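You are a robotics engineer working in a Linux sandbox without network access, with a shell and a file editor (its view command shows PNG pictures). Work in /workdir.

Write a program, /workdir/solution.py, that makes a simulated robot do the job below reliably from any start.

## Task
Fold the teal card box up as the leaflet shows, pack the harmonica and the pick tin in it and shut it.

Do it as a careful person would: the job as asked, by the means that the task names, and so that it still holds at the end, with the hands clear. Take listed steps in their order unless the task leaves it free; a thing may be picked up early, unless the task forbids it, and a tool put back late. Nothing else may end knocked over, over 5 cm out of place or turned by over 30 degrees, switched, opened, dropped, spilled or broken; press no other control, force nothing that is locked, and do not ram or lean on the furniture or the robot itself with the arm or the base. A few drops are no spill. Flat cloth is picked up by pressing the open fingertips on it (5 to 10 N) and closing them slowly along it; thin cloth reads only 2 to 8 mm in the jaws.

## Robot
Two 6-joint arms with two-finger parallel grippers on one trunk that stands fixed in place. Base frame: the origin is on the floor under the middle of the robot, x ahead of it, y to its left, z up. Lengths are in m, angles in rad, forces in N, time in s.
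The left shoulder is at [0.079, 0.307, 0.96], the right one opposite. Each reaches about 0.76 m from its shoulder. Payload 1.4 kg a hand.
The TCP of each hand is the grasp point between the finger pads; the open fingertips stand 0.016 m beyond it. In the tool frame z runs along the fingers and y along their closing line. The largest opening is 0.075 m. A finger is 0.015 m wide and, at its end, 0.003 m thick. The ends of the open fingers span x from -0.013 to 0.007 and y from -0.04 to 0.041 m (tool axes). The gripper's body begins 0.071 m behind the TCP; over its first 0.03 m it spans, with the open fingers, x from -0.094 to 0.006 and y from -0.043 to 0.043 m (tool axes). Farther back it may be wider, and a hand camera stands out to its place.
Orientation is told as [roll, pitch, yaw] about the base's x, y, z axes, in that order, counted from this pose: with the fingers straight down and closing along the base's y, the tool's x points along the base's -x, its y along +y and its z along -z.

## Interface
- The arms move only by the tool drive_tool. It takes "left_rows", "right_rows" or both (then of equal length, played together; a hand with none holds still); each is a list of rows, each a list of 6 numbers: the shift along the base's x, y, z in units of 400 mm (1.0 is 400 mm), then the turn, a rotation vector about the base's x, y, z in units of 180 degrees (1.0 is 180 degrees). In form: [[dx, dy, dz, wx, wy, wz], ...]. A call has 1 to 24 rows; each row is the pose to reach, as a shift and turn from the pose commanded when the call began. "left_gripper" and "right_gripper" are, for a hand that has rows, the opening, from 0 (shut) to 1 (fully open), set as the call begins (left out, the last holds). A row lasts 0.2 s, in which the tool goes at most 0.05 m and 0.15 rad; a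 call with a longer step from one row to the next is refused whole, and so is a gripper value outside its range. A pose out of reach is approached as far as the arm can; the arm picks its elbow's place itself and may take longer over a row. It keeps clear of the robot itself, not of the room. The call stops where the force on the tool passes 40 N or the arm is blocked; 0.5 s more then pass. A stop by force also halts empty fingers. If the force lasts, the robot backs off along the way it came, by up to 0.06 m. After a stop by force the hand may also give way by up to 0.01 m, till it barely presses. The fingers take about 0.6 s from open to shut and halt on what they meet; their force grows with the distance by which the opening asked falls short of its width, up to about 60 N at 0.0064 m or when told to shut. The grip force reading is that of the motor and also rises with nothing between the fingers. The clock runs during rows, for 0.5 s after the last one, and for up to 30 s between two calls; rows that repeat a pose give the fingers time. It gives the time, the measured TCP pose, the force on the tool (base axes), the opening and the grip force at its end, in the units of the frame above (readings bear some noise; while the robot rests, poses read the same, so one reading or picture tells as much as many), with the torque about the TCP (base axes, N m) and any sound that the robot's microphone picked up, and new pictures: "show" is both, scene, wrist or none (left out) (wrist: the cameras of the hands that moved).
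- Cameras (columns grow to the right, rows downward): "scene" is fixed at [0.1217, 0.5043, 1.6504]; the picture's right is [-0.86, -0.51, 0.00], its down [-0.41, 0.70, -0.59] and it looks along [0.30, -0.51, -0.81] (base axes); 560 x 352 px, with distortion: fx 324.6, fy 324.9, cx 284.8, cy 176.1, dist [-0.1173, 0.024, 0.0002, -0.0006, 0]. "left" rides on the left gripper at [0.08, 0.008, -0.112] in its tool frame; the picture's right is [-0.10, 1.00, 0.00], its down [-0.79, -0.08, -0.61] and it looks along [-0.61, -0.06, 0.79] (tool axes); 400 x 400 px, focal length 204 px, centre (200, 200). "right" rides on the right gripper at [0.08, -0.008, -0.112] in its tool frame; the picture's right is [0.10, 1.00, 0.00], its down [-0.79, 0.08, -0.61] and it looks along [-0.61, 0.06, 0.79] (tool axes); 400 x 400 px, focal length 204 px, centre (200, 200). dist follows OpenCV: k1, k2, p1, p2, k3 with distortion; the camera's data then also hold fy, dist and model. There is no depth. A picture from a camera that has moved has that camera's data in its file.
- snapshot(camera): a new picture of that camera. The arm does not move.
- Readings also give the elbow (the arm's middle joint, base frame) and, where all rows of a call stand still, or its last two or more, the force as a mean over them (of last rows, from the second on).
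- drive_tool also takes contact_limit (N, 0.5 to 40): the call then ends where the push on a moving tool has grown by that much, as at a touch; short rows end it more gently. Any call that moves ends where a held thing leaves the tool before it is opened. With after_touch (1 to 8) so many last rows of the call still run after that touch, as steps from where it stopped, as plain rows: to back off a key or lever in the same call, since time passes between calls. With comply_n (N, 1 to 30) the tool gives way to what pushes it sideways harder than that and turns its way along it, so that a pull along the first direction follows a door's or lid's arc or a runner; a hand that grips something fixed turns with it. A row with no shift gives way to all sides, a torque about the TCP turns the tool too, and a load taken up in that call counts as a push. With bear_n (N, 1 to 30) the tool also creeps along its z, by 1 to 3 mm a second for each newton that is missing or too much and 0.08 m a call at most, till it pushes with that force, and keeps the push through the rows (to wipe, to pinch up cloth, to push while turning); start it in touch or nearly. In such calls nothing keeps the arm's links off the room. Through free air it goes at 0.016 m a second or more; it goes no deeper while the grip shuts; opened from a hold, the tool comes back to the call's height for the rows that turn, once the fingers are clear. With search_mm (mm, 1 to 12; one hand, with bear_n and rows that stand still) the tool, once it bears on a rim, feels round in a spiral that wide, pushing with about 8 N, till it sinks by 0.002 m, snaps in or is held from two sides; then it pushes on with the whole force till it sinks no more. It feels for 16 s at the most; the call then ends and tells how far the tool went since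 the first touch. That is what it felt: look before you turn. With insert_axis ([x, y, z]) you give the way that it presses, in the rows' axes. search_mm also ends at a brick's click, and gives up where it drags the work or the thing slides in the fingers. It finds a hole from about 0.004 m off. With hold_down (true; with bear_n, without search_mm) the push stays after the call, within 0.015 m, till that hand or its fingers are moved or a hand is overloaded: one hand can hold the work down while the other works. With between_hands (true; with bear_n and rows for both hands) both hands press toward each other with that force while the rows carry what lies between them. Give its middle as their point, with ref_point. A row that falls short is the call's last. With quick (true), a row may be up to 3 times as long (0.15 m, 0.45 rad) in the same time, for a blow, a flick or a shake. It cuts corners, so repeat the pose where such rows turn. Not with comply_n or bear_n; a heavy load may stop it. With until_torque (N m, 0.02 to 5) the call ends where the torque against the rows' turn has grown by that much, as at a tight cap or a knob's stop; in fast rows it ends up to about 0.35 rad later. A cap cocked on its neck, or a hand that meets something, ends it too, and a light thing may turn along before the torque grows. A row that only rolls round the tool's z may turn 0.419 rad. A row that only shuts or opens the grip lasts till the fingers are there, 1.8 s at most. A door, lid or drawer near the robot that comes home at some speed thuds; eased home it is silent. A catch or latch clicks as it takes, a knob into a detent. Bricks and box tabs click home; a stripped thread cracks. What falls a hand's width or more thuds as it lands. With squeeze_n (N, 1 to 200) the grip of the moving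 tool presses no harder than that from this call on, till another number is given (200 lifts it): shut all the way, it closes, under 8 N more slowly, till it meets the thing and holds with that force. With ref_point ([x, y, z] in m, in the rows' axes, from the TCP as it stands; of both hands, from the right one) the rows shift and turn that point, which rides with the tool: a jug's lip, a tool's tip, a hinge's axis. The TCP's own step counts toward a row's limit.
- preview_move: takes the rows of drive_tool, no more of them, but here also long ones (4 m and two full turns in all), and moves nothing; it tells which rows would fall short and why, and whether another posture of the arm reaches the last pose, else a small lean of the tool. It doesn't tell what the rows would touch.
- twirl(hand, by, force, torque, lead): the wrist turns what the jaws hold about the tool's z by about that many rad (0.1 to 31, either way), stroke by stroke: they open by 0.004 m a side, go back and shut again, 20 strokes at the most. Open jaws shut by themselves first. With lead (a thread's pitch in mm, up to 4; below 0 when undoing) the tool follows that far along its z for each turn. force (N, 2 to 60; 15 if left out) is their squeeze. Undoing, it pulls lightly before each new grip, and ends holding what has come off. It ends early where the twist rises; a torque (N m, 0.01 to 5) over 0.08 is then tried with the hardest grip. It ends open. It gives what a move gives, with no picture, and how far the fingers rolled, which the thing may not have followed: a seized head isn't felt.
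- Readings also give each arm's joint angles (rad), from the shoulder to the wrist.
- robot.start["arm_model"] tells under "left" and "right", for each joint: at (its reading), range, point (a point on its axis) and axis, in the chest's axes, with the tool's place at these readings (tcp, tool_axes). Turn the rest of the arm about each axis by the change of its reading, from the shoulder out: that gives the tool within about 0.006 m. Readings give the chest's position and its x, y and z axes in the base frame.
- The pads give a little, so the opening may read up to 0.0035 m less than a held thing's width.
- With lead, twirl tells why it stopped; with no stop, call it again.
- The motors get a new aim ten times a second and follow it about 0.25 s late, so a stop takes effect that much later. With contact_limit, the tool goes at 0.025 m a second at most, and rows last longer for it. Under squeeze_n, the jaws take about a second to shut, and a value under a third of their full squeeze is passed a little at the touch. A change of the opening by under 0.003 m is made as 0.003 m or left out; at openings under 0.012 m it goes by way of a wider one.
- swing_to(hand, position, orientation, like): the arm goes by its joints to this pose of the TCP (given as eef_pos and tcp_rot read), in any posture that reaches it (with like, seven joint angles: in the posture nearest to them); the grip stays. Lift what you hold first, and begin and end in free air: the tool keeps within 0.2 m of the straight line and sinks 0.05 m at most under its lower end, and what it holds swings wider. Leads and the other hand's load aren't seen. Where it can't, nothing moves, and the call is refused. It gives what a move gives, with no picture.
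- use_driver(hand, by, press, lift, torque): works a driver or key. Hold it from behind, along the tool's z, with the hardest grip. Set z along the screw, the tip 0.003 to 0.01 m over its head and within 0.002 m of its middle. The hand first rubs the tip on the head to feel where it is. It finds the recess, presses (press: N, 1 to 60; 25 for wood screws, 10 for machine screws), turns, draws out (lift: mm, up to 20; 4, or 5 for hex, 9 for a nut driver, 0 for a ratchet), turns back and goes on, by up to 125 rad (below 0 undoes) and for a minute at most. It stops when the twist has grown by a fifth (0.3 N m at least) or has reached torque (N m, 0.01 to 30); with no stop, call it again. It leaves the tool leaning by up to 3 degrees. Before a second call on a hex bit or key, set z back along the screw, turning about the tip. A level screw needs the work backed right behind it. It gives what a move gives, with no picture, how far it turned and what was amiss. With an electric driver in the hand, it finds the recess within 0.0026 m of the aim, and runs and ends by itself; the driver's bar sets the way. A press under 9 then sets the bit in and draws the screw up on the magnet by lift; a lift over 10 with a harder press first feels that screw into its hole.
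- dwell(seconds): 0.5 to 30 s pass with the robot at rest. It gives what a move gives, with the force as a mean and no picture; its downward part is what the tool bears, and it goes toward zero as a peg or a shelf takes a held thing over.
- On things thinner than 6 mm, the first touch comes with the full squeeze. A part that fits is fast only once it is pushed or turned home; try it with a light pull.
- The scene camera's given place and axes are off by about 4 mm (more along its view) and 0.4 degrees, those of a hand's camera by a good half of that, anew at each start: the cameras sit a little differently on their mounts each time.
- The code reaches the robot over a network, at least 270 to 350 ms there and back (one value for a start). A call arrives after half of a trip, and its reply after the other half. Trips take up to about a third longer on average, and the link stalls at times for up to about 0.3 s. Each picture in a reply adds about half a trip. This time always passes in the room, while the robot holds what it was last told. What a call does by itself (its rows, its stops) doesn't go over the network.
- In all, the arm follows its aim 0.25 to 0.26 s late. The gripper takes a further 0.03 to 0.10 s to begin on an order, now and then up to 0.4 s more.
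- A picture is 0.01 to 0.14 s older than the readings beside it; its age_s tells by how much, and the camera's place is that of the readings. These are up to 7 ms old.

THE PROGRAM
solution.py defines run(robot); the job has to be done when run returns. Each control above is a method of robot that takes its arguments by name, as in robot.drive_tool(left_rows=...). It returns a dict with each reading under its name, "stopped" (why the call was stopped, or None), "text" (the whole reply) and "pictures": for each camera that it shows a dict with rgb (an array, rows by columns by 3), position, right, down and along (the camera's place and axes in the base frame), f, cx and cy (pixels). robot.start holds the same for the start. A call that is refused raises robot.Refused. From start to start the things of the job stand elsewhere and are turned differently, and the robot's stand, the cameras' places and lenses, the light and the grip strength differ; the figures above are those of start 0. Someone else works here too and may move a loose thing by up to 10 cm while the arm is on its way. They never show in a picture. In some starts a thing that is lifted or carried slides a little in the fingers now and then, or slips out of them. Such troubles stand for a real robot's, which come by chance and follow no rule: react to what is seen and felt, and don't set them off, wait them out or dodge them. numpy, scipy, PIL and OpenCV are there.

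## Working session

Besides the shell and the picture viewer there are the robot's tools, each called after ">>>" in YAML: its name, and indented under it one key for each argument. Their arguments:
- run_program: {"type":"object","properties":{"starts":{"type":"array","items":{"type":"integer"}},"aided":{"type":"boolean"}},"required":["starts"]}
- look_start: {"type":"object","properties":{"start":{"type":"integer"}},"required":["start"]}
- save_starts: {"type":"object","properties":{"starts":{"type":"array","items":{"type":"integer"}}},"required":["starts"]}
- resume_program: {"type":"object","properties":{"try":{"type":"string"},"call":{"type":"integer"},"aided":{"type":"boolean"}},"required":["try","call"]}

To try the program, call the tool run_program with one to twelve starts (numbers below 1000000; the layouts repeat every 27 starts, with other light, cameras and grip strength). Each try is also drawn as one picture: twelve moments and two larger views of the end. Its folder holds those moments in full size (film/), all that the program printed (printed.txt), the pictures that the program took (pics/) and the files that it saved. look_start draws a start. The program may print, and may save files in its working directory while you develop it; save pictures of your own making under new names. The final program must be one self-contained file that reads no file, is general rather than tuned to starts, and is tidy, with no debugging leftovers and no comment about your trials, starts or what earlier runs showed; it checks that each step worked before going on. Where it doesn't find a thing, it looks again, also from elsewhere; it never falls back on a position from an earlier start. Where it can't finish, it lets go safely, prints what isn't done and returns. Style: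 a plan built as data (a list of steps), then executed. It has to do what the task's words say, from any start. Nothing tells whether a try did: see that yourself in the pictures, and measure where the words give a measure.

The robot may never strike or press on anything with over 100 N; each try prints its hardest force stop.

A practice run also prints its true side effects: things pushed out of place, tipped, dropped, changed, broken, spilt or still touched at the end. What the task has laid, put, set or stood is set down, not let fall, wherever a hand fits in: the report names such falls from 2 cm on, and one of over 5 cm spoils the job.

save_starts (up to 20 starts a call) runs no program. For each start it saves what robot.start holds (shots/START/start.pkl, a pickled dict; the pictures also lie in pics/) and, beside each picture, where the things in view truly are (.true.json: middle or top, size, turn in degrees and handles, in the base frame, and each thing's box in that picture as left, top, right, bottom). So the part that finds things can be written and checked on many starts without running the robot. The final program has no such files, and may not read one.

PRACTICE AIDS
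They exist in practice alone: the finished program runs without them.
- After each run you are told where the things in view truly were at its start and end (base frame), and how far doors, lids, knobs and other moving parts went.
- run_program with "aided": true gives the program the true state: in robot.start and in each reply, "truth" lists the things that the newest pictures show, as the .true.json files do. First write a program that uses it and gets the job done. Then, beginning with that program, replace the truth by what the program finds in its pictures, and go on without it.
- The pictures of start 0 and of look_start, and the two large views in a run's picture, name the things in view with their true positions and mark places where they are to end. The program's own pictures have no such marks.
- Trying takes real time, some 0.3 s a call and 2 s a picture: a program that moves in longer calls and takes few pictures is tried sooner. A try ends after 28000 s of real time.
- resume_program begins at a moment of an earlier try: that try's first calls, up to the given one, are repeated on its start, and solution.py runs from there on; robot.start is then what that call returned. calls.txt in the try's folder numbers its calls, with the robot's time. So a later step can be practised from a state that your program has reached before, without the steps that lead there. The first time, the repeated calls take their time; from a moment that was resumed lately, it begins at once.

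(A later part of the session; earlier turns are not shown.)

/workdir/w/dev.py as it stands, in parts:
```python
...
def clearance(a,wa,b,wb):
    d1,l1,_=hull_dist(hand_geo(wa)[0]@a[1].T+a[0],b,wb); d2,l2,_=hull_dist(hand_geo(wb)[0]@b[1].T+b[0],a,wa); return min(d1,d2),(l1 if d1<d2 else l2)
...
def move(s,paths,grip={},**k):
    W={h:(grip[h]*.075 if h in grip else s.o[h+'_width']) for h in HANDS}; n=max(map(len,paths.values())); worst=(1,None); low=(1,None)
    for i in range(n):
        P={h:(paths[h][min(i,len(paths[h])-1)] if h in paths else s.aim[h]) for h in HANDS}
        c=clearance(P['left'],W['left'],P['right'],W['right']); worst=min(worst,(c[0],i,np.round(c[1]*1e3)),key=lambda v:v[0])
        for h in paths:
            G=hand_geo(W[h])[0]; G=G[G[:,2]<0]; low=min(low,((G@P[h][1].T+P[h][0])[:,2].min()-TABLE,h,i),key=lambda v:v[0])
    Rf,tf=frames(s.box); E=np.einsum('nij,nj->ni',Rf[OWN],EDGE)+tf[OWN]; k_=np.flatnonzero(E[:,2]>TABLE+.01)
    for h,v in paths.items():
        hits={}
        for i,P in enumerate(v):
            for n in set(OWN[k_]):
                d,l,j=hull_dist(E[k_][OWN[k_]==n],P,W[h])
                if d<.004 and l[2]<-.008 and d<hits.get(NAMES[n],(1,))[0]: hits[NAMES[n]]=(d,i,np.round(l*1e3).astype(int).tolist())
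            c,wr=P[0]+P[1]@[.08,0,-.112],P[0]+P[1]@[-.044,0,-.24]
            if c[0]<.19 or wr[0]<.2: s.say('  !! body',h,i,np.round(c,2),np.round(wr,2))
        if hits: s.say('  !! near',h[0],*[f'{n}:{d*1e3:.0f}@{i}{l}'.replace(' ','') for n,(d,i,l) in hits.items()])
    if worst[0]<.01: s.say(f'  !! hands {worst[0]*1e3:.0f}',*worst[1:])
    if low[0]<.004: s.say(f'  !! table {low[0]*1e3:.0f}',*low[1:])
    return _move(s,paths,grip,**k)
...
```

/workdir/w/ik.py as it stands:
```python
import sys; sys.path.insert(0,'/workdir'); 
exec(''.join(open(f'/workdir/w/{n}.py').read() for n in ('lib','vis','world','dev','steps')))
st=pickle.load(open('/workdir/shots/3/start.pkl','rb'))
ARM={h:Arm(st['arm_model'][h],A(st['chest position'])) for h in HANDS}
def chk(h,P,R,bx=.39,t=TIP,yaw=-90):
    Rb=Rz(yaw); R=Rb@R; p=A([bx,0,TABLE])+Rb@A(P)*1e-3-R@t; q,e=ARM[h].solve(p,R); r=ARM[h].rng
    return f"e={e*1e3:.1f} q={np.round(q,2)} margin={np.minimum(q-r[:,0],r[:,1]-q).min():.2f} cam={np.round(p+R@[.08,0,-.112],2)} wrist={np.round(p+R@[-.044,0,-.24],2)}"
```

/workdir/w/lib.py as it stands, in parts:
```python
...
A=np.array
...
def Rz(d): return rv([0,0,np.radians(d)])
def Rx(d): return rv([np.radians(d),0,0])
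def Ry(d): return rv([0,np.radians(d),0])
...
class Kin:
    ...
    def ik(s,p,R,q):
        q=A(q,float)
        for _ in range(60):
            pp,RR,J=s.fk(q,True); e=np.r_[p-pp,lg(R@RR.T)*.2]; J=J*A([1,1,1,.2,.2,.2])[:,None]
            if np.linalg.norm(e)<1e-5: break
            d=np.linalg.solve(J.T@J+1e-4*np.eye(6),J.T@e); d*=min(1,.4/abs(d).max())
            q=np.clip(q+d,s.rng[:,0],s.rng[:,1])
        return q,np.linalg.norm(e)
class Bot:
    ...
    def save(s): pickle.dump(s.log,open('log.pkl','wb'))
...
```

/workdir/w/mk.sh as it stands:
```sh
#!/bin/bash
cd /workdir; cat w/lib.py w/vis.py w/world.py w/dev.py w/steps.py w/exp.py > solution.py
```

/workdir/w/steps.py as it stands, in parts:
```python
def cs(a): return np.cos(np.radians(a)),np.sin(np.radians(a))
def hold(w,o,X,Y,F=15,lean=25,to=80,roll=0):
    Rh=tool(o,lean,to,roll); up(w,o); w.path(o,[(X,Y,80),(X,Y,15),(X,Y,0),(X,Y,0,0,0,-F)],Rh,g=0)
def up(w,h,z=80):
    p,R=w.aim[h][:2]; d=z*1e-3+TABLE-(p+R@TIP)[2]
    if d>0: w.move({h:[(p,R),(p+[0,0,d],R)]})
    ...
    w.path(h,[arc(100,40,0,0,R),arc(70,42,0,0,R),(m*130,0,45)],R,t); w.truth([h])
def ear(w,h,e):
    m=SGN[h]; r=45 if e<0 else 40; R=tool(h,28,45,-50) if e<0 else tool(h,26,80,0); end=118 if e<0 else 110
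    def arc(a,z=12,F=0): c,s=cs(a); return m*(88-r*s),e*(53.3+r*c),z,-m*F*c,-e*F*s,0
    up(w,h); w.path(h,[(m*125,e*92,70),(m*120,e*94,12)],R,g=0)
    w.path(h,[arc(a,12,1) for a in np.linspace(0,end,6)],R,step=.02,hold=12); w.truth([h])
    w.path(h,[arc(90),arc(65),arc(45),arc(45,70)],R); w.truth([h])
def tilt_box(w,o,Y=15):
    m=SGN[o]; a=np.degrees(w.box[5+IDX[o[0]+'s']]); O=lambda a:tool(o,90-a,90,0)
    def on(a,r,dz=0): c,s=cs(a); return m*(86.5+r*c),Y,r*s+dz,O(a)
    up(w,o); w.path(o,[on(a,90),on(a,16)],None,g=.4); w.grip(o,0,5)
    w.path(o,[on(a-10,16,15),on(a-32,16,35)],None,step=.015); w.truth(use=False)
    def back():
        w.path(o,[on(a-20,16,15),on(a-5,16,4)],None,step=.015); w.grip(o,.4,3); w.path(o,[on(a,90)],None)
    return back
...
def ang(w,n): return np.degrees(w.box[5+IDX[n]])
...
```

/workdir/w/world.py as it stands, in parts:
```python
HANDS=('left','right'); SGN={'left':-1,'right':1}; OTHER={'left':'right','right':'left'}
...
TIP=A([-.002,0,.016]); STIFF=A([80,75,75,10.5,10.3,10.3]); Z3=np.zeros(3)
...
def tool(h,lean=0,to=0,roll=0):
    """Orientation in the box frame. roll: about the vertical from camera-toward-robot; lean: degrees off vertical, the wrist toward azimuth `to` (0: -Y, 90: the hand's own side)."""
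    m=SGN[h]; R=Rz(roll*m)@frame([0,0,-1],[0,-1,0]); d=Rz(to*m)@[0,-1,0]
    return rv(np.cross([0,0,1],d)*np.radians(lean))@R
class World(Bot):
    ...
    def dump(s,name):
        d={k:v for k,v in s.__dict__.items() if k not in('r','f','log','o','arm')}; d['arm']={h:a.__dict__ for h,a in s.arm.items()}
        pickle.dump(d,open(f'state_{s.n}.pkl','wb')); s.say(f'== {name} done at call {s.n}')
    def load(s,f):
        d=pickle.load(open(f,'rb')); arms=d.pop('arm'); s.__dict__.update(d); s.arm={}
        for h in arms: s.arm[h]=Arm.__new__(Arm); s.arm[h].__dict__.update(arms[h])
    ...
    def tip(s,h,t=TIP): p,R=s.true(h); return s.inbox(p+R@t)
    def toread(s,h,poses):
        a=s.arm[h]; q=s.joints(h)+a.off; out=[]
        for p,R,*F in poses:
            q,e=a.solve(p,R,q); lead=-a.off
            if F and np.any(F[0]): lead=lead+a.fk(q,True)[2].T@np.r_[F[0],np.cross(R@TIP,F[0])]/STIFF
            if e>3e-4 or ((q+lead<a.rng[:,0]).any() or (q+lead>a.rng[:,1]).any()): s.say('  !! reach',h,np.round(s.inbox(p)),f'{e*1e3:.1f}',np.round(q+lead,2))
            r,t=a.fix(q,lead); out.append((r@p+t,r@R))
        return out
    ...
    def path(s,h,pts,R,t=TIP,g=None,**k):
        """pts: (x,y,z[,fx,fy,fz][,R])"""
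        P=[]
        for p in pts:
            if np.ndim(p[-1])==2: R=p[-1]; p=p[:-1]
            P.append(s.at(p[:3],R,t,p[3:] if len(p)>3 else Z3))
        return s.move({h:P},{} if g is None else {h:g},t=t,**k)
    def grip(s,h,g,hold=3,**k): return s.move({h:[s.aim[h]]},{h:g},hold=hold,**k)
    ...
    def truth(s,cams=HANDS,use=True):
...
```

View /workdir/w/m.png

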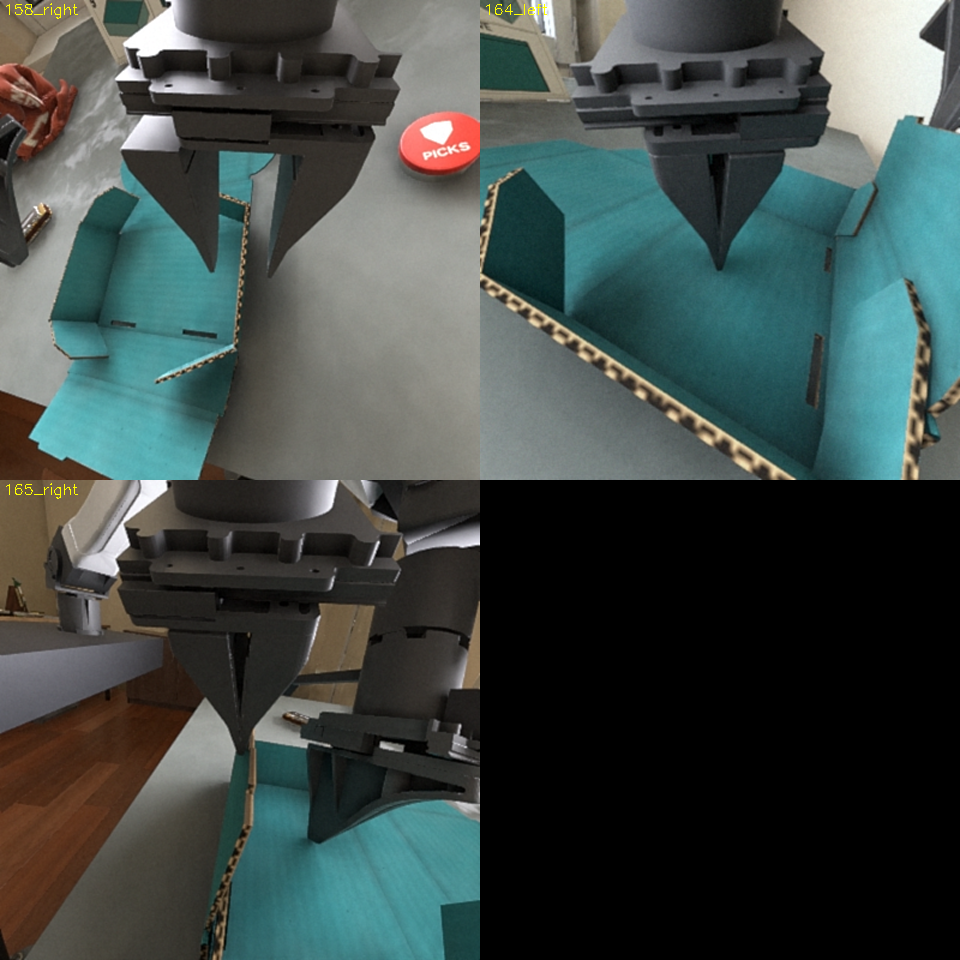

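```bash
cd /workdir; cat > w/exp.py <<'E'
def run(robot):
    w=World(robot); w.load('/workdir/runs/021_start3/state_82.pkl')
    for h in HANDS[::-1]:
        m=SGN[h]; hold(w,OTHER[h],-m*25,0)
        R=tool(h,35,90,0); t=TIP
        def arc(a,r,F): c,s=cs(a); return m*(86.5+r*c),0,r*s+2,-m*F*s,0,F*c
        w.path(h,[(m*125,0,70),arc(55,38,0)]+[arc(a,38,2) for a in (70,90,110,130)],R,t,g=0,step=.02); w.truth([h])
        for a,F in (((145,3),(155,4),(165,5),(172,9)) if h=='right' else ((145,3),(160,5),)):
            w.path(h,[arc(a,36,F)],R,t,hold=3); w.truth([h])
        w.grip(h,0,12)
        w.path(h,[arc(a,38,0) for a in (140,110,80,60)]+[(m*120,0,70)],R,t); w.truth([h])
    w.dump('sides')
    w.save()
E
w/mk.sh
```

```text
(no output)
```

>>> resume_program:
  try: "021_start3"
  call: 82
  aided: true

```text
start 3: the program ran to its end; ended at 153 s after 26 calls; force stops 0; side effects: gift box is still touched; picture: runs/029_start3/film.png
truly, at the start (base frame, m): teal card box middle [0.485, -0.059, 0.751], turned -90.0 degrees; harmonica middle [0.492, 0.273, 0.76], turned 141.0 degrees; teal card box inside top [0.487, -0.059, 0.753], turned -90.0 degrees; pick tin middle [0.522, -0.254, 0.759], turned -83.0 degrees; teal card box right front ear middle [0.402, -0.168, 0.751], turned to -0.0 degrees (shut 90.0, open 0.0); red plug middle [0.612, -0.483, 0.757], turned 90.0 degrees; red plug middle [0.612, -0.441, 0.757], turned 90.0 degrees; green plug middle [0.612, -0.524, 0.757], turned 90.0 degrees; green plug middle [0.612, -0.566, 0.757], turned 90.0 degrees
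truly, at the end (base frame, m): teal card box middle [0.416, -0.013, 0.751], turned -90.0 degrees; harmonica middle [0.492, 0.273, 0.76], turned 141.0 degrees; teal card box inside top [0.417, -0.013, 0.753], turned -90.0 degrees; pick tin middle [0.522, -0.254, 0.759], turned -83.0 degrees; teal card box right side middle [0.416, -0.1, 0.775], turned to 87.6 degrees (shut 90.0, open 0.0); teal card box left side middle [0.415, 0.086, 0.772], turned to 59.9 degrees (shut 90.0, open 0.0); teal card box front wall middle [0.335, -0.013, 0.752], turned to 0.1 degrees (shut 90.0, open 0.0); teal card box back wall middle [0.496, -0.012, 0.751], turned to 0.1 degrees (shut 90.0, open 0.0); teal card box right front ear middle [0.335, -0.108, 0.775], turned to -15.4 degrees (shut 90.0, open 0.0); teal card box left front ear middle [0.333, 0.085, 0.772], turned to 0.1 degrees (shut 90.0, open 0.0); teal card box right back ear middle [0.495, -0.107, 0.775], turned to -15.4 degrees (shut 90.0, open 0.0); teal card box left back ear middle [0.495, 0.086, 0.772], turned to 0.4 degrees (shut 90.0, open 0.0); teal card box wall top middle [0.309, -0.013, 0.752], turned to -0.0 degrees (shut 90.0, open 0.0); teal card box inner wall middle [0.282, -0.013, 0.752], turned to 0.0 degrees (shut 90.0, open 0.0); teal card box lid middle [0.571, -0.012, 0.752], turned to 0.0 degrees (shut 90.0, open 0.0); teal card box right lid wing middle [0.574, -0.111, 0.752], turned to 0.0 degrees (shut 90.0, open 0.0)
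truly, parts that move: teal card box right front ear turns from 90 (shut) to 0 (open) degrees: -0 at the start, -35.3 to 0.1 on the way, -15.4 at the end; teal card box right side turns from 90 (shut) to 0 (open) degrees: 73.1 at the start, 73.1 to 148.6 on the way, 87.6 at the end; teal card box left side turns from 90 (shut) to 0 (open) degrees: 71.7 at the start, 59.9 to 72 on the way, 59.9 at the end; teal card box front wall turns from 90 (shut) to 0 (open) degrees: 0.1 at the start, 0.1 to 0.2 on the way, 0.1 at the end; teal card box back wall turns from 90 (shut) to 0 (open) degrees: 0.2 at the start, -0 to 0.2 on the way, 0.1 at the end; teal card box right back ear turns from 90 (shut) to 0 (open) degrees: 0.4 at the start, -35.3 to 0.4 on the way, -15.4 at the end; teal card box wall top turns from 90 (shut) to 0 (open) degrees: -0 at the start, -0 to -0 on the way, -0 at the end; teal card box left front ear turns from 90 (shut) to 0 (open) degrees: 0.1 at the start, 0.1 to 0.1 on the way, 0.1 at the end
```

```bash
cd /workdir; w/L
```

```text
/workdir/runs/029_start3
#83 l -10,-2,75 e -1,-1,-5 F -3,-6,-1 w0.0 
#84 l -28,-1,-2 e 36,31,50 F 2,2,14 w0.0 
#85 r 62,-0,34 e 3,1,4 F 2,-2,3 w0.0 
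   T rs=128 ls=72 ([0.416, -0.013, 0.751], -90.0, 0)
#87 r 57,-0,29 e 1,2,12 F 2,-1,4 w0.0 
   T rs=136 ls=72 rfe=-3 rbe=-3 ([0.416, -0.013, 0.751], -90.0, 0)
#89 r 55,-0,27 e 0,4,19 F 4,-2,7 w0.0 
   T rs=139 ls=72 rfe=-9 rbe=-9 ([0.416, -0.013, 0.751], -90.0, 0)
#91 r 54,-0,24 e -2,6,27 F 4,-0,10 w0.0 
   T rs=143 ls=72 rfe=-18 rbe=-18 ([0.416, -0.013, 0.751], -90.0, 0)
#93 r 53,-1,20 e -12,12,43 F 4,-2,13 w0.0 
   T rs=147 ls=72 rfe=-28 rbe=-28 ([0.416, -0.013, 0.751], -90.0, 0)
#95 r 52,-1,19 e -13,12,42 F 3,-3,13 w0.0 
#96 r 121,-3,67 e 1,-3,-3 F -1,0,-2 w0.0 
   T ls=72 rs=88 rfe=-15 rbe=-15 ([0.416, -0.013, 0.751], -90.0, 0)
#98 r 121,-3,77 e 1,-3,-3 F 0,-0,-1 w0.0 
#99 r 29,-3,-2 e -32,28,47 F 1,-3,16 w0.0 
#100 l -60,-1,31 e -2,0,1 F -0,2,0 w0.0 
   T ls=72 rs=88 rfe=-15 rbe=-15 ([0.416, -0.013, 0.751], -90.0, 0)
#102 l -57,-3,18 e -1,0,1 F -2,-1,0 w0.0 
   T ls=72 rs=88 rfe=-15 rbe=-15 ([0.416, -0.013, 0.751], -90.0, 0)
#104 l -56,-5,4 e 1,1,4 F 0,-1,0 w0.0 
   T ls=66 rs=88 rfe=-15 rbe=-15 ([0.416, -0.013, 0.751], -90.0, 0)
#106 l -56,-5,4 e 1,1,4 F 1,-0,0 w0.0 
#107 l -122,-4,66 e -2,-4,-4 F 0,1,-2 w0.0 
   T rs=88 ls=60 rfe=-15 rbe=-15 ([0.416, -0.013, 0.751], -90.0, 0)
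== sides done at call 108
```

```bash
cd /workdir; python3 - <<'E'
s=open('w/dev.py').read()
s=s.replace("""        c=clearance(P['left'],W['left'],P['right'],W['right'])""","""        C={h:s.toread(h,[P[h]],True)[0] for h in HANDS}
        c=clearance(C['left'],W['left'],C['right'],W['right'])""").replace("worst[0]<.01:","worst[0]<.028:")
open('w/dev.py','w').write(s)
s=open('w/world.py').read()
s=s.replace("def toread(s,h,poses):","def toread(s,h,poses,quiet=False):").replace("if e>3e-4 or ((q+lead<a.rng[:,0]).any() or (q+lead>a.rng[:,1]).any()):","if not quiet and (e>3e-4 or (q+lead<a.rng[:,0]).any() or (q+lead>a.rng[:,1]).any()):")
open('w/world.py','w').write(s)
s=open('w/steps.py').read()
a=s.index('def ear('); b=s.index('def tilt_box')
s=s[:a]+'''def overfold(w,h):
    m=SGN[h]; hold(w,OTHER[h],-m*25,0); R=tool(h,35,90,0); up(w,h)
    def arc(a,r,F): c,s=cs(a); return m*(86.5+r*c),0,r*s+2,-m*F*s,0,F*c
    w.path(h,[(m*130,0,80),arc(45,45,0)]+[arc(a,38,2) for a in (70,90,110,130)]+[arc(155,37,5),arc(165,37,11)],R,g=0,step=.025,hold=15); w.truth([h])
    w.path(h,[arc(a,38,0) for a in (140,110,80,65)]+[(m*115,0,80)],R); w.truth([h])
def ear(w,h,e):
    m=SGN[h]; V=Rx(15*(e<0))@tool(h); R=Ry(m*22)@V; L=58.3 if e<0 else 53.2
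    def arc(a,r=44,F=0,z=12): c,s=cs(a); return m*(88-r*s),e*(53.3+r*c),z,-m*F*c,-e*F*s,0
    up(w,h); w.path(h,[(m*125,e*92,75),(m*112,e*95,12)],R,g=0)
    w.path(h,[arc(a,44,1.5) for a in (0,25,50,70)],R,step=.02); w.truth([h])
    g=.8; t=A([-.002,m*g*.0375,.016])
    w.path(h,[arc(40,55)],V); w.path(h,[arc(45,52)],V,t,g=g)
    w.path(h,[arc(a,r,1) for a,r in ((70,46),(95,42),(120,42),(130,44))],V,t,step=.02); w.truth([h])
    gap=L*np.sin(np.radians(35))+1.6
    w.path(h,[(m*(87.3-gap/2),e*(53.3-L*.72),12)],V,g=gap/75,hold=14); w.truth([h])
    w.path(h,[(m*72,e*30,14),(m*72,e*40,75)],V,g=g); w.truth([h])
'''+s[b:]
open('w/steps.py','w').write(s)
E
cat > w/exp.py <<'E'
def run(robot):
    w=World(robot); w.load('/workdir/runs/021_start3/state_82.pkl')
    for h in HANDS[::-1]:
        overfold(w,h); w.dump('over '+h)
        for e in (-1,1): ear(w,h,e)
        w.dump('ears '+h)
    w.save()
E
w/mk.sh
```

```text
(no output)
```

>>> resume_program:
  try: "021_start3"
  call: 82
  aided: true

```text
start 3: the program crashed; ended at 131 s after 10 calls; force stops 1, the hardest at 40 N; side effects: gift box right front ear is still touched; picture: runs/030_start3/film.png
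truly, at the start (base frame, m): teal card box middle [0.485, -0.059, 0.751], turned -90.0 degrees; harmonica middle [0.492, 0.273, 0.76], turned 141.0 degrees; teal card box inside top [0.487, -0.059, 0.753], turned -90.0 degrees; pick tin middle [0.522, -0.254, 0.759], turned -83.0 degrees; teal card box right front ear middle [0.402, -0.168, 0.751], turned to -0.0 degrees (shut 90.0, open 0.0); red plug middle [0.612, -0.483, 0.757], turned 90.0 degrees; red plug middle [0.612, -0.441, 0.757], turned 90.0 degrees; green plug middle [0.612, -0.524, 0.757], turned 90.0 degrees; green plug middle [0.612, -0.566, 0.757], turned 90.0 degrees
truly, at the end (base frame, m): teal card box middle [0.416, -0.012, 0.752], turned -90.0 degrees; harmonica middle [0.492, 0.273, 0.76], turned 141.0 degrees; teal card box inside top [0.418, -0.012, 0.753], turned -90.0 degrees; pick tin middle [0.522, -0.254, 0.759], turned -83.0 degrees; teal card box right front ear middle [0.335, -0.11, 0.774], turned to -19.0 degrees (shut 90.0, open 0.0); teal card box left side middle [0.416, 0.082, 0.774], turned to 71.7 degrees (shut 90.0, open 0.0); teal card box back wall middle [0.497, -0.012, 0.752], turned to 0.3 degrees (shut 90.0, open 0.0); teal card box front wall middle [0.336, -0.012, 0.752], turned to 0.9 degrees (shut 90.0, open 0.0); teal card box left back ear middle [0.496, 0.082, 0.774], turned to 0.4 degrees (shut 90.0, open 0.0); teal card box left front ear middle [0.334, 0.082, 0.774], turned to 0.1 degrees (shut 90.0, open 0.0); teal card box wall top middle [0.309, -0.012, 0.752], turned to -0.0 degrees (shut 90.0, open 0.0); teal card box right side middle [0.416, -0.101, 0.775], turned to 84.1 degrees (shut 90.0, open 0.0); teal card box inner wall middle [0.283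, -0.012, 0.753], turned to 0.0 degrees (shut 90.0, open 0.0); teal card box right back ear middle [0.491, -0.117, 0.773], turned to -36.4 degrees (shut 90.0, open 0.0); teal card box lid middle [0.572, -0.012, 0.752], turned to -0.4 degrees (shut 90.0, open 0.0); teal card box left lid wing middle [0.574, 0.087, 0.752], turned to 0.0 degrees (shut 90.0, open 0.0)
truly, parts that move: teal card box right front ear turns from 90 (shut) to 0 (open) degrees: -0 at the start, -70.2 to 0.1 on the way, -19 at the end; teal card box right side turns from 90 (shut) to 0 (open) degrees: 73.1 at the start, 73.1 to 158.4 on the way, 84.1 at the end; teal card box left side turns from 90 (shut) to 0 (open) degrees: 71.7 at the start, 71.7 to 71.7 on the way, 71.7 at the end; teal card box front wall turns from 90 (shut) to 0 (open) degrees: 0.1 at the start, 0 to 0.9 on the way, 0.9 at the end; teal card box back wall turns from 90 (shut) to 0 (open) degrees: 0.2 at the start, -0.2 to 0.3 on the way, 0.3 at the end; teal card box right back ear turns from 90 (shut) to 0 (open) degrees: 0.4 at the start, -70.2 to 0.4 on the way, -36.4 at the end; teal card box wall top turns from 90 (shut) to 0 (open) degrees: -0 at the start, -0 to -0 on the way, -0 at the end; teal card box left front ear turns from 90 (shut) to 0 (open) degrees: 0.1 at the start, 0.1 to 0.1 on the way, 0.1 at the end
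Traceback (most recent call last):
  File "solution.py", line 538, in run
    for e in (-1,1): ear(w,h,e)
                     ~~~^^^^^^^
  File "solution.py", line 483, in ear
    w.path(h,[arc(a,44,1.5) for a in (0,25,50,70)],R,step=.02); w.truth([h])
    ~~~~~~^^^^^^^^^^^^^^^^^^^^^^^^^^^^^^^^^^^^^^^^^^^^^^^^^^^^
  File "solution.py", line 357, in path
    return s.move({h:P},{} if g is None else {h:g},t=t,**k)
           ~~~~~~^^^^^^^^^^^^^^^^^^^^^^^^^^^^^^^^^^^^^^^^^^
  File "solution.py", line 444, in move
    return _move(s,paths,grip,**k)
  File "solution.py", line 350, in move
    return s.rows({h:s.toread(h,v+[v[-1]]*hold) for h,v in out.items()},grip,**k)
           ~~~~~~^^^^^^^^^^^^^^^^^^^^^^^^^^^^^^^^^^^^^^^^^^^^^^^^^^^^^^^^^^^^^^^^
  File "solution.py", line 83, in rows
    s.save(); raise RuntimeError('stopped')
              ^^^^^^^^^^^^^^^^^^^^^^^^^^^^^
RuntimeError: stopped
```

```bash
cd /workdir; w/L
```

```text
/workdir/runs/030_start3
#83 l -10,-2,75 e -1,-1,-5 F -1,-3,-2 w0.0 
#84 l -28,-1,-3 e 36,31,50 F -1,-2,15 w0.0 
#85 r 115,-1,78 e -0,-1,-2 F -0,1,-1 w38.0 
  !! near r rs:2@7[8,-21,-41]
#86 r 46,1,17 e -15,16,38 F 2,1,11 w0.0 
#87 r 46,1,15 e -16,16,36 F 2,0,10 w0.0 
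   T rs=158 ls=72 rfe=-70 rbe=-70 ([0.416, -0.014, 0.751], -90.0, 0)
#89 r 113,-2,76 e -2,-2,-4 F -1,2,-2 w0.0 
   T ls=72 rs=91 rfe=-36 rbe=-36 ([0.416, -0.014, 0.751], -90.0, 0)
== over right done at call 90
  !! near r rfe:-4@1[-6,4,-11]
#91 r 114,-98,32 e 3,-3,20 F 10,-7,27 w0.0 
  !! near r rfe:-2@0[-22,-8,-19]
#92 r 111,-109,27 e 68,-51,10 F -1,0,-0 w0.0  stopped in row 3 (right hand): the force on the tool passed its limit at 40 N (the readings are from after the stop); the commanded pose is now the measur
           ~~~~~~^^^^^^^^^^^^^^^^^^^^^^^^^^^^^^^^^^^^^^^^^^
  File "solution.py", line 444, in move
    return _move(s,paths,grip,**k)
  File "solution.py", line 350, in move
    return s.rows({h:s.toread(h,v+[v[-1]]*hold) for h,v in out.items()},grip,**k)
           ~~~~~~^^^^^^^^^^^^^^^^^^^^^^^^^^^^^^^^^^^^^^^^^^^^^^^^^^^^^^^^^^^^^^^^
  File "solution.py", line 83, in rows
    s.save(); raise RuntimeError('stopped')
```

```bash
cd /workdir; python3 - <<'E'
s=open('w/steps.py').read()
s=s.replace("[arc(155,37,5),arc(165,37,11)]","[arc(145,37,5),arc(150,37,9)]")
s=s.replace("w.path(h,[(m*125,e*92,75),(m*112,e*95,12)],R,g=0)","w.path(h,[arc(-62,52,0,75),arc(-58,48)],R,g=0)").replace("for a in (0,25,50,70)]","for a in (-30,0,25,50,70)]")
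open('w/steps.py','w').write(s)
E
cat > w/exp.py <<'E'
def run(robot):
    w=World(robot); w.load('/workdir/runs/030_start3/state_90.pkl')
    for h in HANDS[::-1]:
        if h=='left': overfold(w,h); w.dump('over '+h)
        for e in (-1,1): ear(w,h,e)
        w.dump('ears '+h)
    w.save()
E
w/mk.sh
```

```text
(no output)
```

>>> resume_program:
  try: "030_start3"
  call: 90
  aided: true

```text
start 3: the program crashed; ended at 154 s after 16 calls; force stops 0; side effects: gift box is still touched; gift box right back ear is still touched; picture: runs/031_start3/film.png
truly, at the start (base frame, m): teal card box middle [0.485, -0.059, 0.751], turned -90.0 degrees; harmonica middle [0.492, 0.273, 0.76], turned 141.0 degrees; teal card box inside top [0.487, -0.059, 0.753], turned -90.0 degrees; pick tin middle [0.522, -0.254, 0.759], turned -83.0 degrees; teal card box right front ear middle [0.402, -0.168, 0.751], turned to -0.0 degrees (shut 90.0, open 0.0); red plug middle [0.612, -0.483, 0.757], turned 90.0 degrees; red plug middle [0.612, -0.441, 0.757], turned 90.0 degrees; green plug middle [0.612, -0.524, 0.757], turned 90.0 degrees; green plug middle [0.612, -0.566, 0.757], turned 90.0 degrees
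truly, at the end (base frame, m): teal card box middle [0.425, -0.009, 0.751], turned -86.0 degrees; harmonica middle [0.492, 0.273, 0.76], turned 141.0 degrees; teal card box inside top [0.427, -0.009, 0.753], turned -86.0 degrees; pick tin middle [0.522, -0.254, 0.759], turned -83.0 degrees; teal card box right back ear middle [0.493, -0.067, 0.776], turned to 67.4 degrees (shut 90.0, open 0.0); teal card box back wall middle [0.505, -0.003, 0.751], turned to 0.1 degrees (shut 90.0, open 0.0); teal card box left side middle [0.419, 0.085, 0.774], turned to 71.7 degrees (shut 90.0, open 0.0); teal card box front wall middle [0.345, -0.014, 0.752], turned to 0.0 degrees (shut 90.0, open 0.0); teal card box right side middle [0.432, -0.096, 0.775], turned to 87.9 degrees (shut 90.0, open 0.0); teal card box lid middle [0.58, 0.002, 0.752], turned to 0.0 degrees (shut 90.0, open 0.0); teal card box right lid wing middle [0.59, -0.096, 0.752], turned to 0.0 degrees (shut 90.0, open 0.0); teal card box left front ear middle [0.336, 0.079, 0.774], turned to 0.1 degrees (shut 90.0, open 0.0); teal card box left back ear middle [0.498, 0.09, 0.774], turned to 0.4 degrees (shut 90.0, open 0.0); teal card box wall top middle [0.318, -0.016, 0.752], turned to 1.2 degrees (shut 90.0, open 0.0); teal card box inner wall middle [0.292, -0.018, 0.752], turned to 0.0 degrees (shut 90.0, open 0.0); teal card box right front ear middle [0.35, -0.095, 0.775], turned to 14.1 degrees (shut 90.0, open 0.0)
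truly, parts that move: teal card box right front ear turns from 90 (shut) to 0 (open) degrees: -0 at the start, -70.2 to 44.2 on the way, 14.1 at the end; teal card box right side turns from 90 (shut) to 0 (open) degrees: 73.1 at the start, 73.1 to 158.4 on the way, 87.9 at the end; teal card box left side turns from 90 (shut) to 0 (open) degrees: 71.7 at the start, 71.7 to 71.7 on the way, 71.7 at the end; teal card box front wall turns from 90 (shut) to 0 (open) degrees: 0.1 at the start, -0.2 to 0.1 on the way, 0 at the end; teal card box back wall turns from 90 (shut) to 0 (open) degrees: 0.2 at the start, 0 to 0.2 on the way, 0.1 at the end; teal card box right back ear turns from 90 (shut) to 0 (open) degrees: 0.4 at the start, -70.2 to 90.5 on the way, 67.4 at the end; teal card box wall top turns from 90 (shut) to 0 (open) degrees: -0 at the start, -0 to 1.2 on the way, 1.2 at the end; teal card box left front ear turns from 90 (shut) to 0 (open) degrees: 0.1 at the start, 0.1 to 0.1 on the way, 0.1 at the end
Traceback (most recent call last):
  File "solution.py", line 538, in run
    for e in (-1,1): ear(w,h,e)
                     ~~~^^^^^^^
  File "solution.py", line 485, in ear
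    w.path(h,[arc(40,55)],V); w.path(h,[arc(45,52)],V,t,g=g)
    ~~~~~~^^^^^^^^^^^^^^^^^^
  File "solution.py", line 357, in path
    return s.move({h:P},{} if g is None else {h:g},t=t,**k)
           ~~~~~~^^^^^^^^^^^^^^^^^^^^^^^^^^^^^^^^^^^^^^^^^^
  File "solution.py", line 444, in move
    return _move(s,paths,grip,**k)
  File "solution.py", line 350, in move
    return s.rows({h:s.toread(h,v+[v[-1]]*hold) for h,v in out.items()},grip,**k)
           ~~~~~~^^^^^^^^^^^^^^^^^^^^^^^^^^^^^^^^^^^^^^^^^^^^^^^^^^^^^^^^^^^^^^^^
  File "solution.py", line 83, in rows
    s.save(); raise RuntimeError('stopped')
              ^^^^^^^^^^^^^^^^^^^^^^^^^^^^^
RuntimeError: stopped
```

```bash
cd /workdir; w/L
```

```text
/workdir/runs/031_start3
#91 r 127,-80,14 e -1,-1,2 F 0,-0,2 w0.0 
  !! near r rfe:-2@1[-22,-8,-19]
#92 r 62,-89,15 e 20,-32,-2 F 10,-11,14 w0.0 
   T rfe=38 ls=72 rs=93 rbe=-36 ([0.417, -0.013, 0.751], -90.0, 0)
  !! near r rfe:-4@0[-16,-4,-11]
#94 r 73,-93,13 e 20,2,1 F 4,3,1 w0.0 
#95 r 104,-94,16 e 22,-3,4 F 3,1,7 w59.2 
#96 r 109,-85,20 e 21,-61,8 F 3,-9,9 w59.5 
   T rfe=38 ls=72 rs=93 wt=1 rbe=-36 ([0.422, -0.01, 0.751], -88.0, 0)
  !! near r rs:3@0[-20,-14,-17]
#98 r 101,-83,20 e 30,-68,9 F 6,-11,10 w35.0 
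   T rfe=44 ls=72 rs=93 wt=1 rbe=-36 ([0.425, -0.009, 0.751], -86.0, 0)
#100 r 79,-47,74 e 6,-7,-1 F 1,1,-1 w60.0 
   T ls=72 rfe=14 rs=91 wt=1 rbe=-36 ([0.425, -0.009, 0.751], -86.0, 0)
#102 r 75,-42,76 e 3,-2,-4 F -0,1,-1 w60.0 
#103 r 131,81,17 e 2,2,5 F -0,3,1 w0.0 
  !! near r rbe:-3@0[-4,5,-11]
#104 r 46,64,9 e 2,6,-2 F -2,14,-2 w0.0 
   T rbe=90 ls=72 rs=92 wt=1 rfe=14 ([0.425, -0.009, 0.751], -86.0, 0)
  !! reach right [53. 80. 28.] 0.8 [0.41 1.46 0.24 1.4  1.36 0.34]
  !! reach right [53. 87. 28.] 14.7 [0.43 1.36 0.43 1.31 1.46 0.36]
  !! reach right [53. 93. 28.] 26.7 [0.45 1.36 0.43 1.33 1.55 0.38]
#106 r 46,81,15 e -3,-15,3 F -1,2,-0 w0.0  right hand out of reach, approached as far as the arm can: row 3 (row 3: the arm can't take that pose from this posture; short by 0.01 m and 0.105 rad)
           ~~~~~~^^^^^^^^^^^^^^^^^^^^^^^^^^^^^^^^^^^^^^^^^^
  File "solution.py", line 444, in move
    return _move(s,paths,grip,**k)
  File "solution.py", line 350, in move
    return s.rows({h:s.toread(h,v+[v[-1]]*hold) for h,v in out.items()},grip,**k)
           ~~~~~~^^^^^^^^^^^^^^^^^^^^^^^^^^^^^^^^^^^^^^^^^^^^^^^^^^^^^^^^^^^^^^^^
  File "solution.py", line 83, in rows
    s.save(); raise RuntimeError('stopped')
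```

```bash
cd /workdir; python3 - <<'E'
exec(open('/workdir/w/ik.py').read())
def earpose(h,e,psi,r=35,z=20,lean=35,out=0,lag=0):
    m=SGN[h]; c,s=cs(psi); R0_=Rx(e*lean)@tool(h,0,0,0 if e>0 else 180)
    return (m*(86.5-r*s),e*(53.3+r*c),z),Ry(m*out)@Rz(m*e*(psi+lag))@R0_
for bx in (.39,):
  for e in (-1,1):
    for psi in (-15,0,15,30,45,60,90,120,135,145):
        out=10*np.clip((psi-90)/45,0,1)
        P={h:earpose(h,e,psi,out=out) for h in HANDS}
        W={h:(Rz(-90)@A(P[h][0])*1e-3-Rz(-90)@P[h][1]@TIP,Rz(-90)@P[h][1]) for h in HANDS}
        print(e,psi,chk('right',*P['right'],bx),f"{clearance(W['left'],.002,W['right'],.002)[0]*1e3:.0f}")
E
```

```text
-1 -15 e=272.5 q=[0.56 0.7  1.73 1.31 1.4  2.06] margin=0.00 cam=[ 0.44 -0.06  0.83] wrist=[ 0.41 -0.07  1.  ] 55
-1 0 e=114.3 q=[ 0.61  0.76  1.64  1.26  1.23 -2.06] margin=0.00 cam=[ 0.44 -0.09  0.83] wrist=[ 0.41 -0.09  1.  ] 85
-1 15 e=68.1 q=[ 0.59  0.73  1.7   1.15  1.13 -2.06] margin=0.00 cam=[ 0.44 -0.11  0.83] wrist=[ 0.41 -0.11  1.  ] 62
-1 30 e=15.7 q=[ 0.57  0.68  1.78  1.    1.04 -2.06] margin=0.00 cam=[ 0.43 -0.14  0.83] wrist=[ 0.4  -0.13  1.  ] 39
-1 45 e=0.0 q=[ 0.56  0.61  1.88  0.8   0.98 -1.85] margin=0.21 cam=[ 0.41 -0.16  0.83] wrist=[ 0.39 -0.14  1.  ] 24
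-1 60 e=0.0 q=[ 0.56  0.55  2.    0.58  0.96 -1.53] margin=0.53 cam=[ 0.39 -0.18  0.83] wrist=[ 0.38 -0.15  1.  ] 23
-1 90 e=0.0 q=[ 0.57  0.44  2.2   0.14  1.07 -0.9 ] margin=0.85 cam=[ 0.34 -0.19  0.83] wrist=[ 0.34 -0.16  1.  ] 48
-1 120 e=0.0 q=[ 0.56  0.39  2.39 -0.28  1.22 -0.35] margin=0.66 cam=[ 0.28 -0.18  0.81] wrist=[ 0.3  -0.18  0.99] 39
-1 135 e=0.0 q=[ 0.56  0.39  2.45 -0.41  1.33 -0.09] margin=0.60 cam=[ 0.26 -0.17  0.81] wrist=[ 0.28 -0.18  0.99] 54
-1 145 e=0.0 q=[ 0.58  0.38  2.46 -0.41  1.44  0.07] margin=0.60 cam=[ 0.25 -0.16  0.81] wrist=[ 0.27 -0.17  0.99] 68
1 -15 e=0.0 q=[0.57 0.67 1.81 0.22 2.01 0.73] margin=1.10 cam=[ 0.34 -0.06  0.83] wrist=[ 0.37 -0.07  1.  ] 55
1 0 e=0.0 q=[0.55 0.65 1.87 0.08 1.88 0.47] margin=1.18 cam=[ 0.34 -0.09  0.83] wrist=[ 0.37 -0.09  1.  ] 85
1 15 e=0.0 q=[0.53 0.63 1.91 0.   1.72 0.22] margin=1.14 cam=[ 0.34 -0.11  0.83] wrist=[ 0.37 -0.11  1.  ] 62
1 30 e=0.0 q=[ 0.51  0.63  1.92 -0.02  1.56 -0.01] margin=1.13 cam=[ 0.35 -0.14  0.83] wrist=[ 0.38 -0.13  1.  ] 39
1 45 e=0.0 q=[ 0.48  0.63  1.91  0.01  1.4  -0.25] margin=1.15 cam=[ 0.37 -0.16  0.83] wrist=[ 0.39 -0.14  1.  ] 24
1 60 e=0.0 q=[ 0.46  0.65  1.87  0.1   1.25 -0.5 ] margin=1.19 cam=[ 0.39 -0.18  0.83] wrist=[ 0.4  -0.15  1.  ] 23
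1 90 e=0.0 q=[ 0.44  0.72  1.7   0.44  1.02 -1.05] margin=0.99 cam=[ 0.44 -0.19  0.83] wrist=[ 0.44 -0.16  1.  ] 48
1 120 e=0.0 q=[ 0.39  0.85  1.48  0.87  0.86 -1.75] margin=0.31 cam=[ 0.5  -0.18  0.81] wrist=[ 0.48 -0.18  0.99] 39
1 135 e=11.1 q=[ 0.37  0.93  1.36  1.1   0.86 -2.06] margin=0.00 cam=[ 0.52 -0.17  0.81] wrist=[ 0.5  -0.18  0.99] 54
1 145 e=51.5 q=[ 0.38  0.97  1.27  1.24  0.92 -2.06] margin=0.00 cam=[ 0.53 -0.16  0.81] wrist=[ 0.51 -0.17  0.99] 68
```

```bash
cd /workdir; python3 - <<'E'
s=open('w/steps.py').read()
a=s.index('def ear('); b=s.index('def tilt_box')
s=s[:a]+'''def earpose(h,e,psi,turn=None,r=36,z=22):
    m=SGN[h]; c,s=cs(psi); turn=psi if turn is None else turn
    lean=np.interp(turn,(20,60),(0,20)) if e<0 else np.interp(turn,(100,150),(24,0))
    return m*(86.5-r*s),e*(53.3+r*c),z,Rz(m*e*turn)@Rx(e*lean)@tool(h,0,0,0 if e>0 else 180)
def ear(w,h,e):
    a=ang(w,h[0]+('fe' if e<0 else 'be')); first=max(a,22) if e<0 else a; end=149 if e<0 else 150; up(w,h)
    w.path(h,[earpose(h,e,a,first,z=75),earpose(h,e,a,first)],None,g=.6)
    w.path(h,[earpose(h,e,first)],None,g=.07,hold=2); w.truth([h])
    w.path(h,[earpose(h,e,v) for v in np.linspace(first,90,4)[1:]],None); w.truth([h])
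    w.path(h,[earpose(h,e,v) for v in np.linspace(90,end,4)[1:]],None); w.truth([h])
    w.grip(h,0,12); w.truth([h])
    w.path(h,[earpose(h,e,v) for v in np.linspace(end,92,4)[1:]],None,g=.15); w.path(h,[earpose(h,e,92,z=75)],None,g=.4); w.truth([h])
'''+s[b:]
open('w/steps.py','w').write(s)
E
cat > w/exp.py <<'E'
def run(robot):
    w=World(robot); w.load('/workdir/runs/030_start3/state_90.pkl')
    for h in HANDS[::-1]:
        if h=='left': overfold(w,h); w.dump('over '+h)
        hold(w,OTHER[h],-SGN[h]*55,0,14,18,90)
        for e in (-1,1): ear(w,h,e)
        w.dump('ears '+h)
    w.save()
E
w/mk.sh; python3 - <<'E'
exec(open('/workdir/w/ik.py').read())
for e,ps in ((-1,(22,60,90,120,150)),(1,(-36,0,45,90,120,150))):
    for psi in ps:
        *P,R=earpose('right',e,psi); Rh=tool('left',18,90)
        print(e,psi,chk('right',P,R,.416),f"{clearance((A(P)*1e-3-R@TIP,R),.005,(A([-.055,0,0])-Rh@TIP,Rh),0)[0]*1e3:.0f}")
print(chk('right',earpose('right',1,-36,z=75)[:3],earpose('right',1,-36)[3],.416))
E
```

```text
-1 22 e=0.0 q=[ 0.8   0.49  2.03  0.63  1.55 -1.96] margin=0.10 cam=[ 0.41 -0.1   0.9 ] wrist=[ 0.29 -0.06  1.03] 69
-1 60 e=0.0 q=[ 0.65  0.58  1.86  0.65  1.22 -1.44] margin=0.62 cam=[ 0.41 -0.16  0.86] wrist=[ 0.37 -0.1   1.03] 47
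-1 90 e=0.0 q=[ 0.64  0.57  1.9   0.46  1.29 -0.9 ] margin=1.07 cam=[ 0.36 -0.17  0.86] wrist=[ 0.36 -0.1   1.03] 35
-1 120 e=0.0 q=[ 0.63  0.56  1.92  0.34  1.43 -0.4 ] margin=1.14 cam=[ 0.32 -0.16  0.86] wrist=[ 0.36 -0.1   1.03] 34
-1 150 e=0.0 q=[0.61 0.56 1.92 0.31 1.6  0.08] margin=1.13 cam=[ 0.29 -0.13  0.86] wrist=[ 0.35 -0.09  1.03] 38
1 -36 e=0.0 q=[0.48 0.85 1.39 0.7  1.94 1.07] margin=0.83 cam=[ 0.4  -0.03  0.86] wrist=[ 0.45 -0.07  1.02] 49
1 0 e=0.0 q=[0.48 0.81 1.48 0.47 1.76 0.44] margin=1.07 cam=[ 0.38 -0.09  0.86] wrist=[ 0.44 -0.09  1.02] 85
1 45 e=0.0 q=[ 0.48  0.81  1.5   0.44  1.45 -0.28] margin=1.10 cam=[ 0.4  -0.15  0.86] wrist=[ 0.45 -0.11  1.02] 32
1 90 e=0.0 q=[ 0.48  0.85  1.4   0.69  1.2  -1.05] margin=0.84 cam=[ 0.47 -0.18  0.86] wrist=[ 0.47 -0.12  1.02] 35
1 120 e=0.0 q=[ 0.55  0.9   1.29  0.95  1.32 -1.55] margin=0.51 cam=[ 0.51 -0.15  0.88] wrist=[ 0.46 -0.08  1.03] 24
1 150 e=0.0 q=[ 0.64  0.77  1.54  0.83  1.57 -1.98] margin=0.08 cam=[ 0.51 -0.11  0.9 ] wrist=[ 0.4  -0.05  1.03] 35
e=0.0 q=[0.48 0.77 1.31 0.86 1.94 1.07] margin=0.67 cam=[ 0.4  -0.03  0.91] wrist=[ 0.45 -0.07  1.08]
```

>>> resume_program:
  try: "030_start3"
  call: 90
  aided: true

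```text
start 3: the program crashed; ended at 138 s after 3 calls; force stops 0; side effects: gift box is still touched; picture: runs/032_start3/film.png
truly, at the start (base frame, m): teal card box middle [0.485, -0.059, 0.751], turned -90.0 degrees; harmonica middle [0.492, 0.273, 0.76], turned 141.0 degrees; teal card box inside top [0.487, -0.059, 0.753], turned -90.0 degrees; pick tin middle [0.522, -0.254, 0.759], turned -83.0 degrees; teal card box right front ear middle [0.402, -0.168, 0.751], turned to -0.0 degrees (shut 90.0, open 0.0); red plug middle [0.612, -0.483, 0.757], turned 90.0 degrees; red plug middle [0.612, -0.441, 0.757], turned 90.0 degrees; green plug middle [0.612, -0.524, 0.757], turned 90.0 degrees; green plug middle [0.612, -0.566, 0.757], turned 90.0 degrees
truly, at the end (base frame, m): teal card box middle [0.416, -0.014, 0.751], turned -90.0 degrees; harmonica middle [0.492, 0.273, 0.76], turned 141.0 degrees; teal card box inside top [0.418, -0.014, 0.753], turned -90.0 degrees; pick tin middle [0.522, -0.254, 0.759], turned -83.0 degrees; teal card box left side middle [0.416, 0.08, 0.774], turned to 71.7 degrees (shut 90.0, open 0.0); teal card box right front ear middle [0.34, -0.117, 0.775], turned to -36.0 degrees (shut 90.0, open 0.0); teal card box left back ear middle [0.496, 0.08, 0.774], turned to 0.4 degrees (shut 90.0, open 0.0); teal card box left front ear middle [0.334, 0.08, 0.774], turned to 0.1 degrees (shut 90.0, open 0.0); teal card box front wall middle [0.336, -0.014, 0.752], turned to 0.0 degrees (shut 90.0, open 0.0); teal card box right side middle [0.417, -0.1, 0.775], turned to 91.0 degrees (shut 90.0, open 0.0); teal card box back wall middle [0.497, -0.014, 0.751], turned to 0.1 degrees (shut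 90.0, open 0.0); teal card box wall top middle [0.309, -0.014, 0.752], turned to -0.0 degrees (shut 90.0, open 0.0); teal card box inner wall middle [0.283, -0.014, 0.752], turned to 0.0 degrees (shut 90.0, open 0.0); teal card box left lid wing middle [0.574, 0.086, 0.752], turned to 0.0 degrees (shut 90.0, open 0.0); teal card box right back ear middle [0.491, -0.115, 0.775], turned to -36.0 degrees (shut 90.0, open 0.0); teal card box lid middle [0.572, -0.013, 0.752], turned to -0.0 degrees (shut 90.0, open 0.0)
truly, parts that move: teal card box right front ear turns from 90 (shut) to 0 (open) degrees: -0 at the start, -36 to -0 on the way, -36 at the end; teal card box left side turns from 90 (shut) to 0 (open) degrees: 71.7 at the start, 71.7 to 71.7 on the way, 71.7 at the end; teal card box right side turns from 90 (shut) to 0 (open) degrees: 91 at the start, 91 to 91 on the way, 91 at the end; teal card box front wall turns from 90 (shut) to 0 (open) degrees: 0 at the start, 0 to 0 on the way, 0 at the end; teal card box back wall turns from 90 (shut) to 0 (open) degrees: 0.1 at the start, 0 to 0.1 on the way, 0.1 at the end; teal card box left front ear turns from 90 (shut) to 0 (open) degrees: 0.1 at the start, 0.1 to 0.1 on the way, 0.1 at the end; teal card box left back ear turns from 90 (shut) to 0 (open) degrees: 0.4 at the start, 0.4 to 0.4 on the way, 0.4 at the end; teal card box right back ear turns from 90 (shut) to 0 (open) degrees: -36 at the start, -36 to -36 on the way, -36 at the end
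Traceback (most recent call last):
  File "solution.py", line 540, in run
    for e in (-1,1): ear(w,h,e)
                     ~~~^^^^^^^
  File "solution.py", line 485, in ear
    w.path(h,[earpose(h,e,a,first,z=75),earpose(h,e,a,first)],None,g=.6)
    ~~~~~~^^^^^^^^^^^^^^^^^^^^^^^^^^^^^^^^^^^^^^^^^^^^^^^^^^^^^^^^^^^^^^
  File "solution.py", line 357, in path
    return s.move({h:P},{} if g is None else {h:g},t=t,**k)
           ~~~~~~^^^^^^^^^^^^^^^^^^^^^^^^^^^^^^^^^^^^^^^^^^
  File "solution.py", line 444, in move
    return _move(s,paths,grip,**k)
  File "solution.py", line 350, in move
    return s.rows({h:s.toread(h,v+[v[-1]]*hold) for h,v in out.items()},grip,**k)
           ~~~~~~^^^^^^^^^^^^^^^^^^^^^^^^^^^^^^^^^^^^^^^^^^^^^^^^^^^^^^^^^^^^^^^^
  File "solution.py", line 83, in rows
    s.save(); raise RuntimeError('stopped')
              ^^^^^^^^^^^^^^^^^^^^^^^^^^^^^
RuntimeError: stopped
```

```bash
cd /workdir; w/L
```

```text
/workdir/runs/032_start3
#91 l -28,-3,77 e -1,-3,-3 F -2,-5,-1 w0.0 
#92 l -56,-2,-3 e 27,19,41 F 1,1,14 w0.0 
  !! reach right [109. -80.  91.] 3.4 [ 0.68  0.27  2.08  0.8   1.54 -2.07]
  !! reach right [109. -80.  64.] 3.4 [ 0.68  0.33  2.13  0.69  1.54 -2.07]
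  !! reach right [109. -80.  38.] 3.4 [ 0.68  0.4   2.16  0.59  1.54 -2.07]
#93 r 103,-83,59 e -4,-1,37 F 1,1,-0 w44.6  right hand out of reach, approached as far as the arm can: row 23 (row 23: joint 6 at its end (1 is at the shoulder); short by 0.009 m and 0.017 rad)
           ~~~~~~^^^^^^^^^^^^^^^^^^^^^^^^^^^^^^^^^^^^^^^^^^
  File "solution.py", line 444, in move
    return _move(s,paths,grip,**k)
  File "solution.py", line 350, in move
    return s.rows({h:s.toread(h,v+[v[-1]]*hold) for h,v in out.items()},grip,**k)
           ~~~~~~^^^^^^^^^^^^^^^^^^^^^^^^^^^^^^^^^^^^^^^^^^^^^^^^^^^^^^^^^^^^^^^^
  File "solution.py", line 83, in rows
    s.save(); raise RuntimeError('stopped')
```

```bash
cd /workdir; python3 - <<'E'
import pickle
for r in ('030','032'):
    L=pickle.load(open(f'runs/{r}_start3/log.pkl','rb'))
    o=L[-1][1]; print(r,[l for l in o['text'].split('\n') if not l.startswith(('left_','right_','chest'))],o['stopped'],[k for k in o if not k.startswith(('left_','right_'))])
E
grep -h -B0 -A3 "out of reach" runs/0[01]*/log.txt | cut -c1-230 | head -30
```

```text
030 ['time: 130.8', "right joints allow a turn about the tool's z of: [1.571, -2.793]", 'stops so far: 1, the hardest at 40 N', 'stopped in row 3 (right hand): the force on the tool passed its limit at 40 N (the readings are from after the stop); the commanded pose is now the measured one'] stopped in row 3 (right hand): the force on the tool passed its limit at 40 N (the readings are from after the stop); the commanded pose is now the measured one ['stopped', 'text', 'time', "right joints allow a turn about the tool's z of", 'chest position', 'chest axes', 'stops so far', 'stopped in row 3 (right hand)', 'truth', 'pictures']
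032 ['time: 137.7', 'right hand out of reach, approached as far as the arm can: row 23 (row 23: joint 6 at its end (1 is at the shoulder); short by 0.009 m and 0.017 rad)', "right joints allow a turn about the tool's z of: [4.189, 0.0]"] None ['stopped', 'text', 'time', 'right hand out of reach, approached as far as the arm can', "right joints allow a turn about the tool's z of", 'chest position', 'chest axes', 'truth', 'pictures']
#5 t=7.3 drive left stop=None ['left hand out of reach, approached as far as the arm can: row 6 (row 6: joint 4 at its end (1 is at the shoulder); short by 0.027 m and 0.07 rad)', "left joints allow a turn about the tool's z of: [
    left [0.3814 0.0923 0.9851] err [-38.6  32.3  15.1] [-0.5 -0.5  9. ] F [-2.1, 2.1, -1.1] w 0.0 34.7
#6 snap right
#7 t=11.6 drive left stop=None ["left joints allow a turn about the tool's z of: [0.698, -3.491]"]
```

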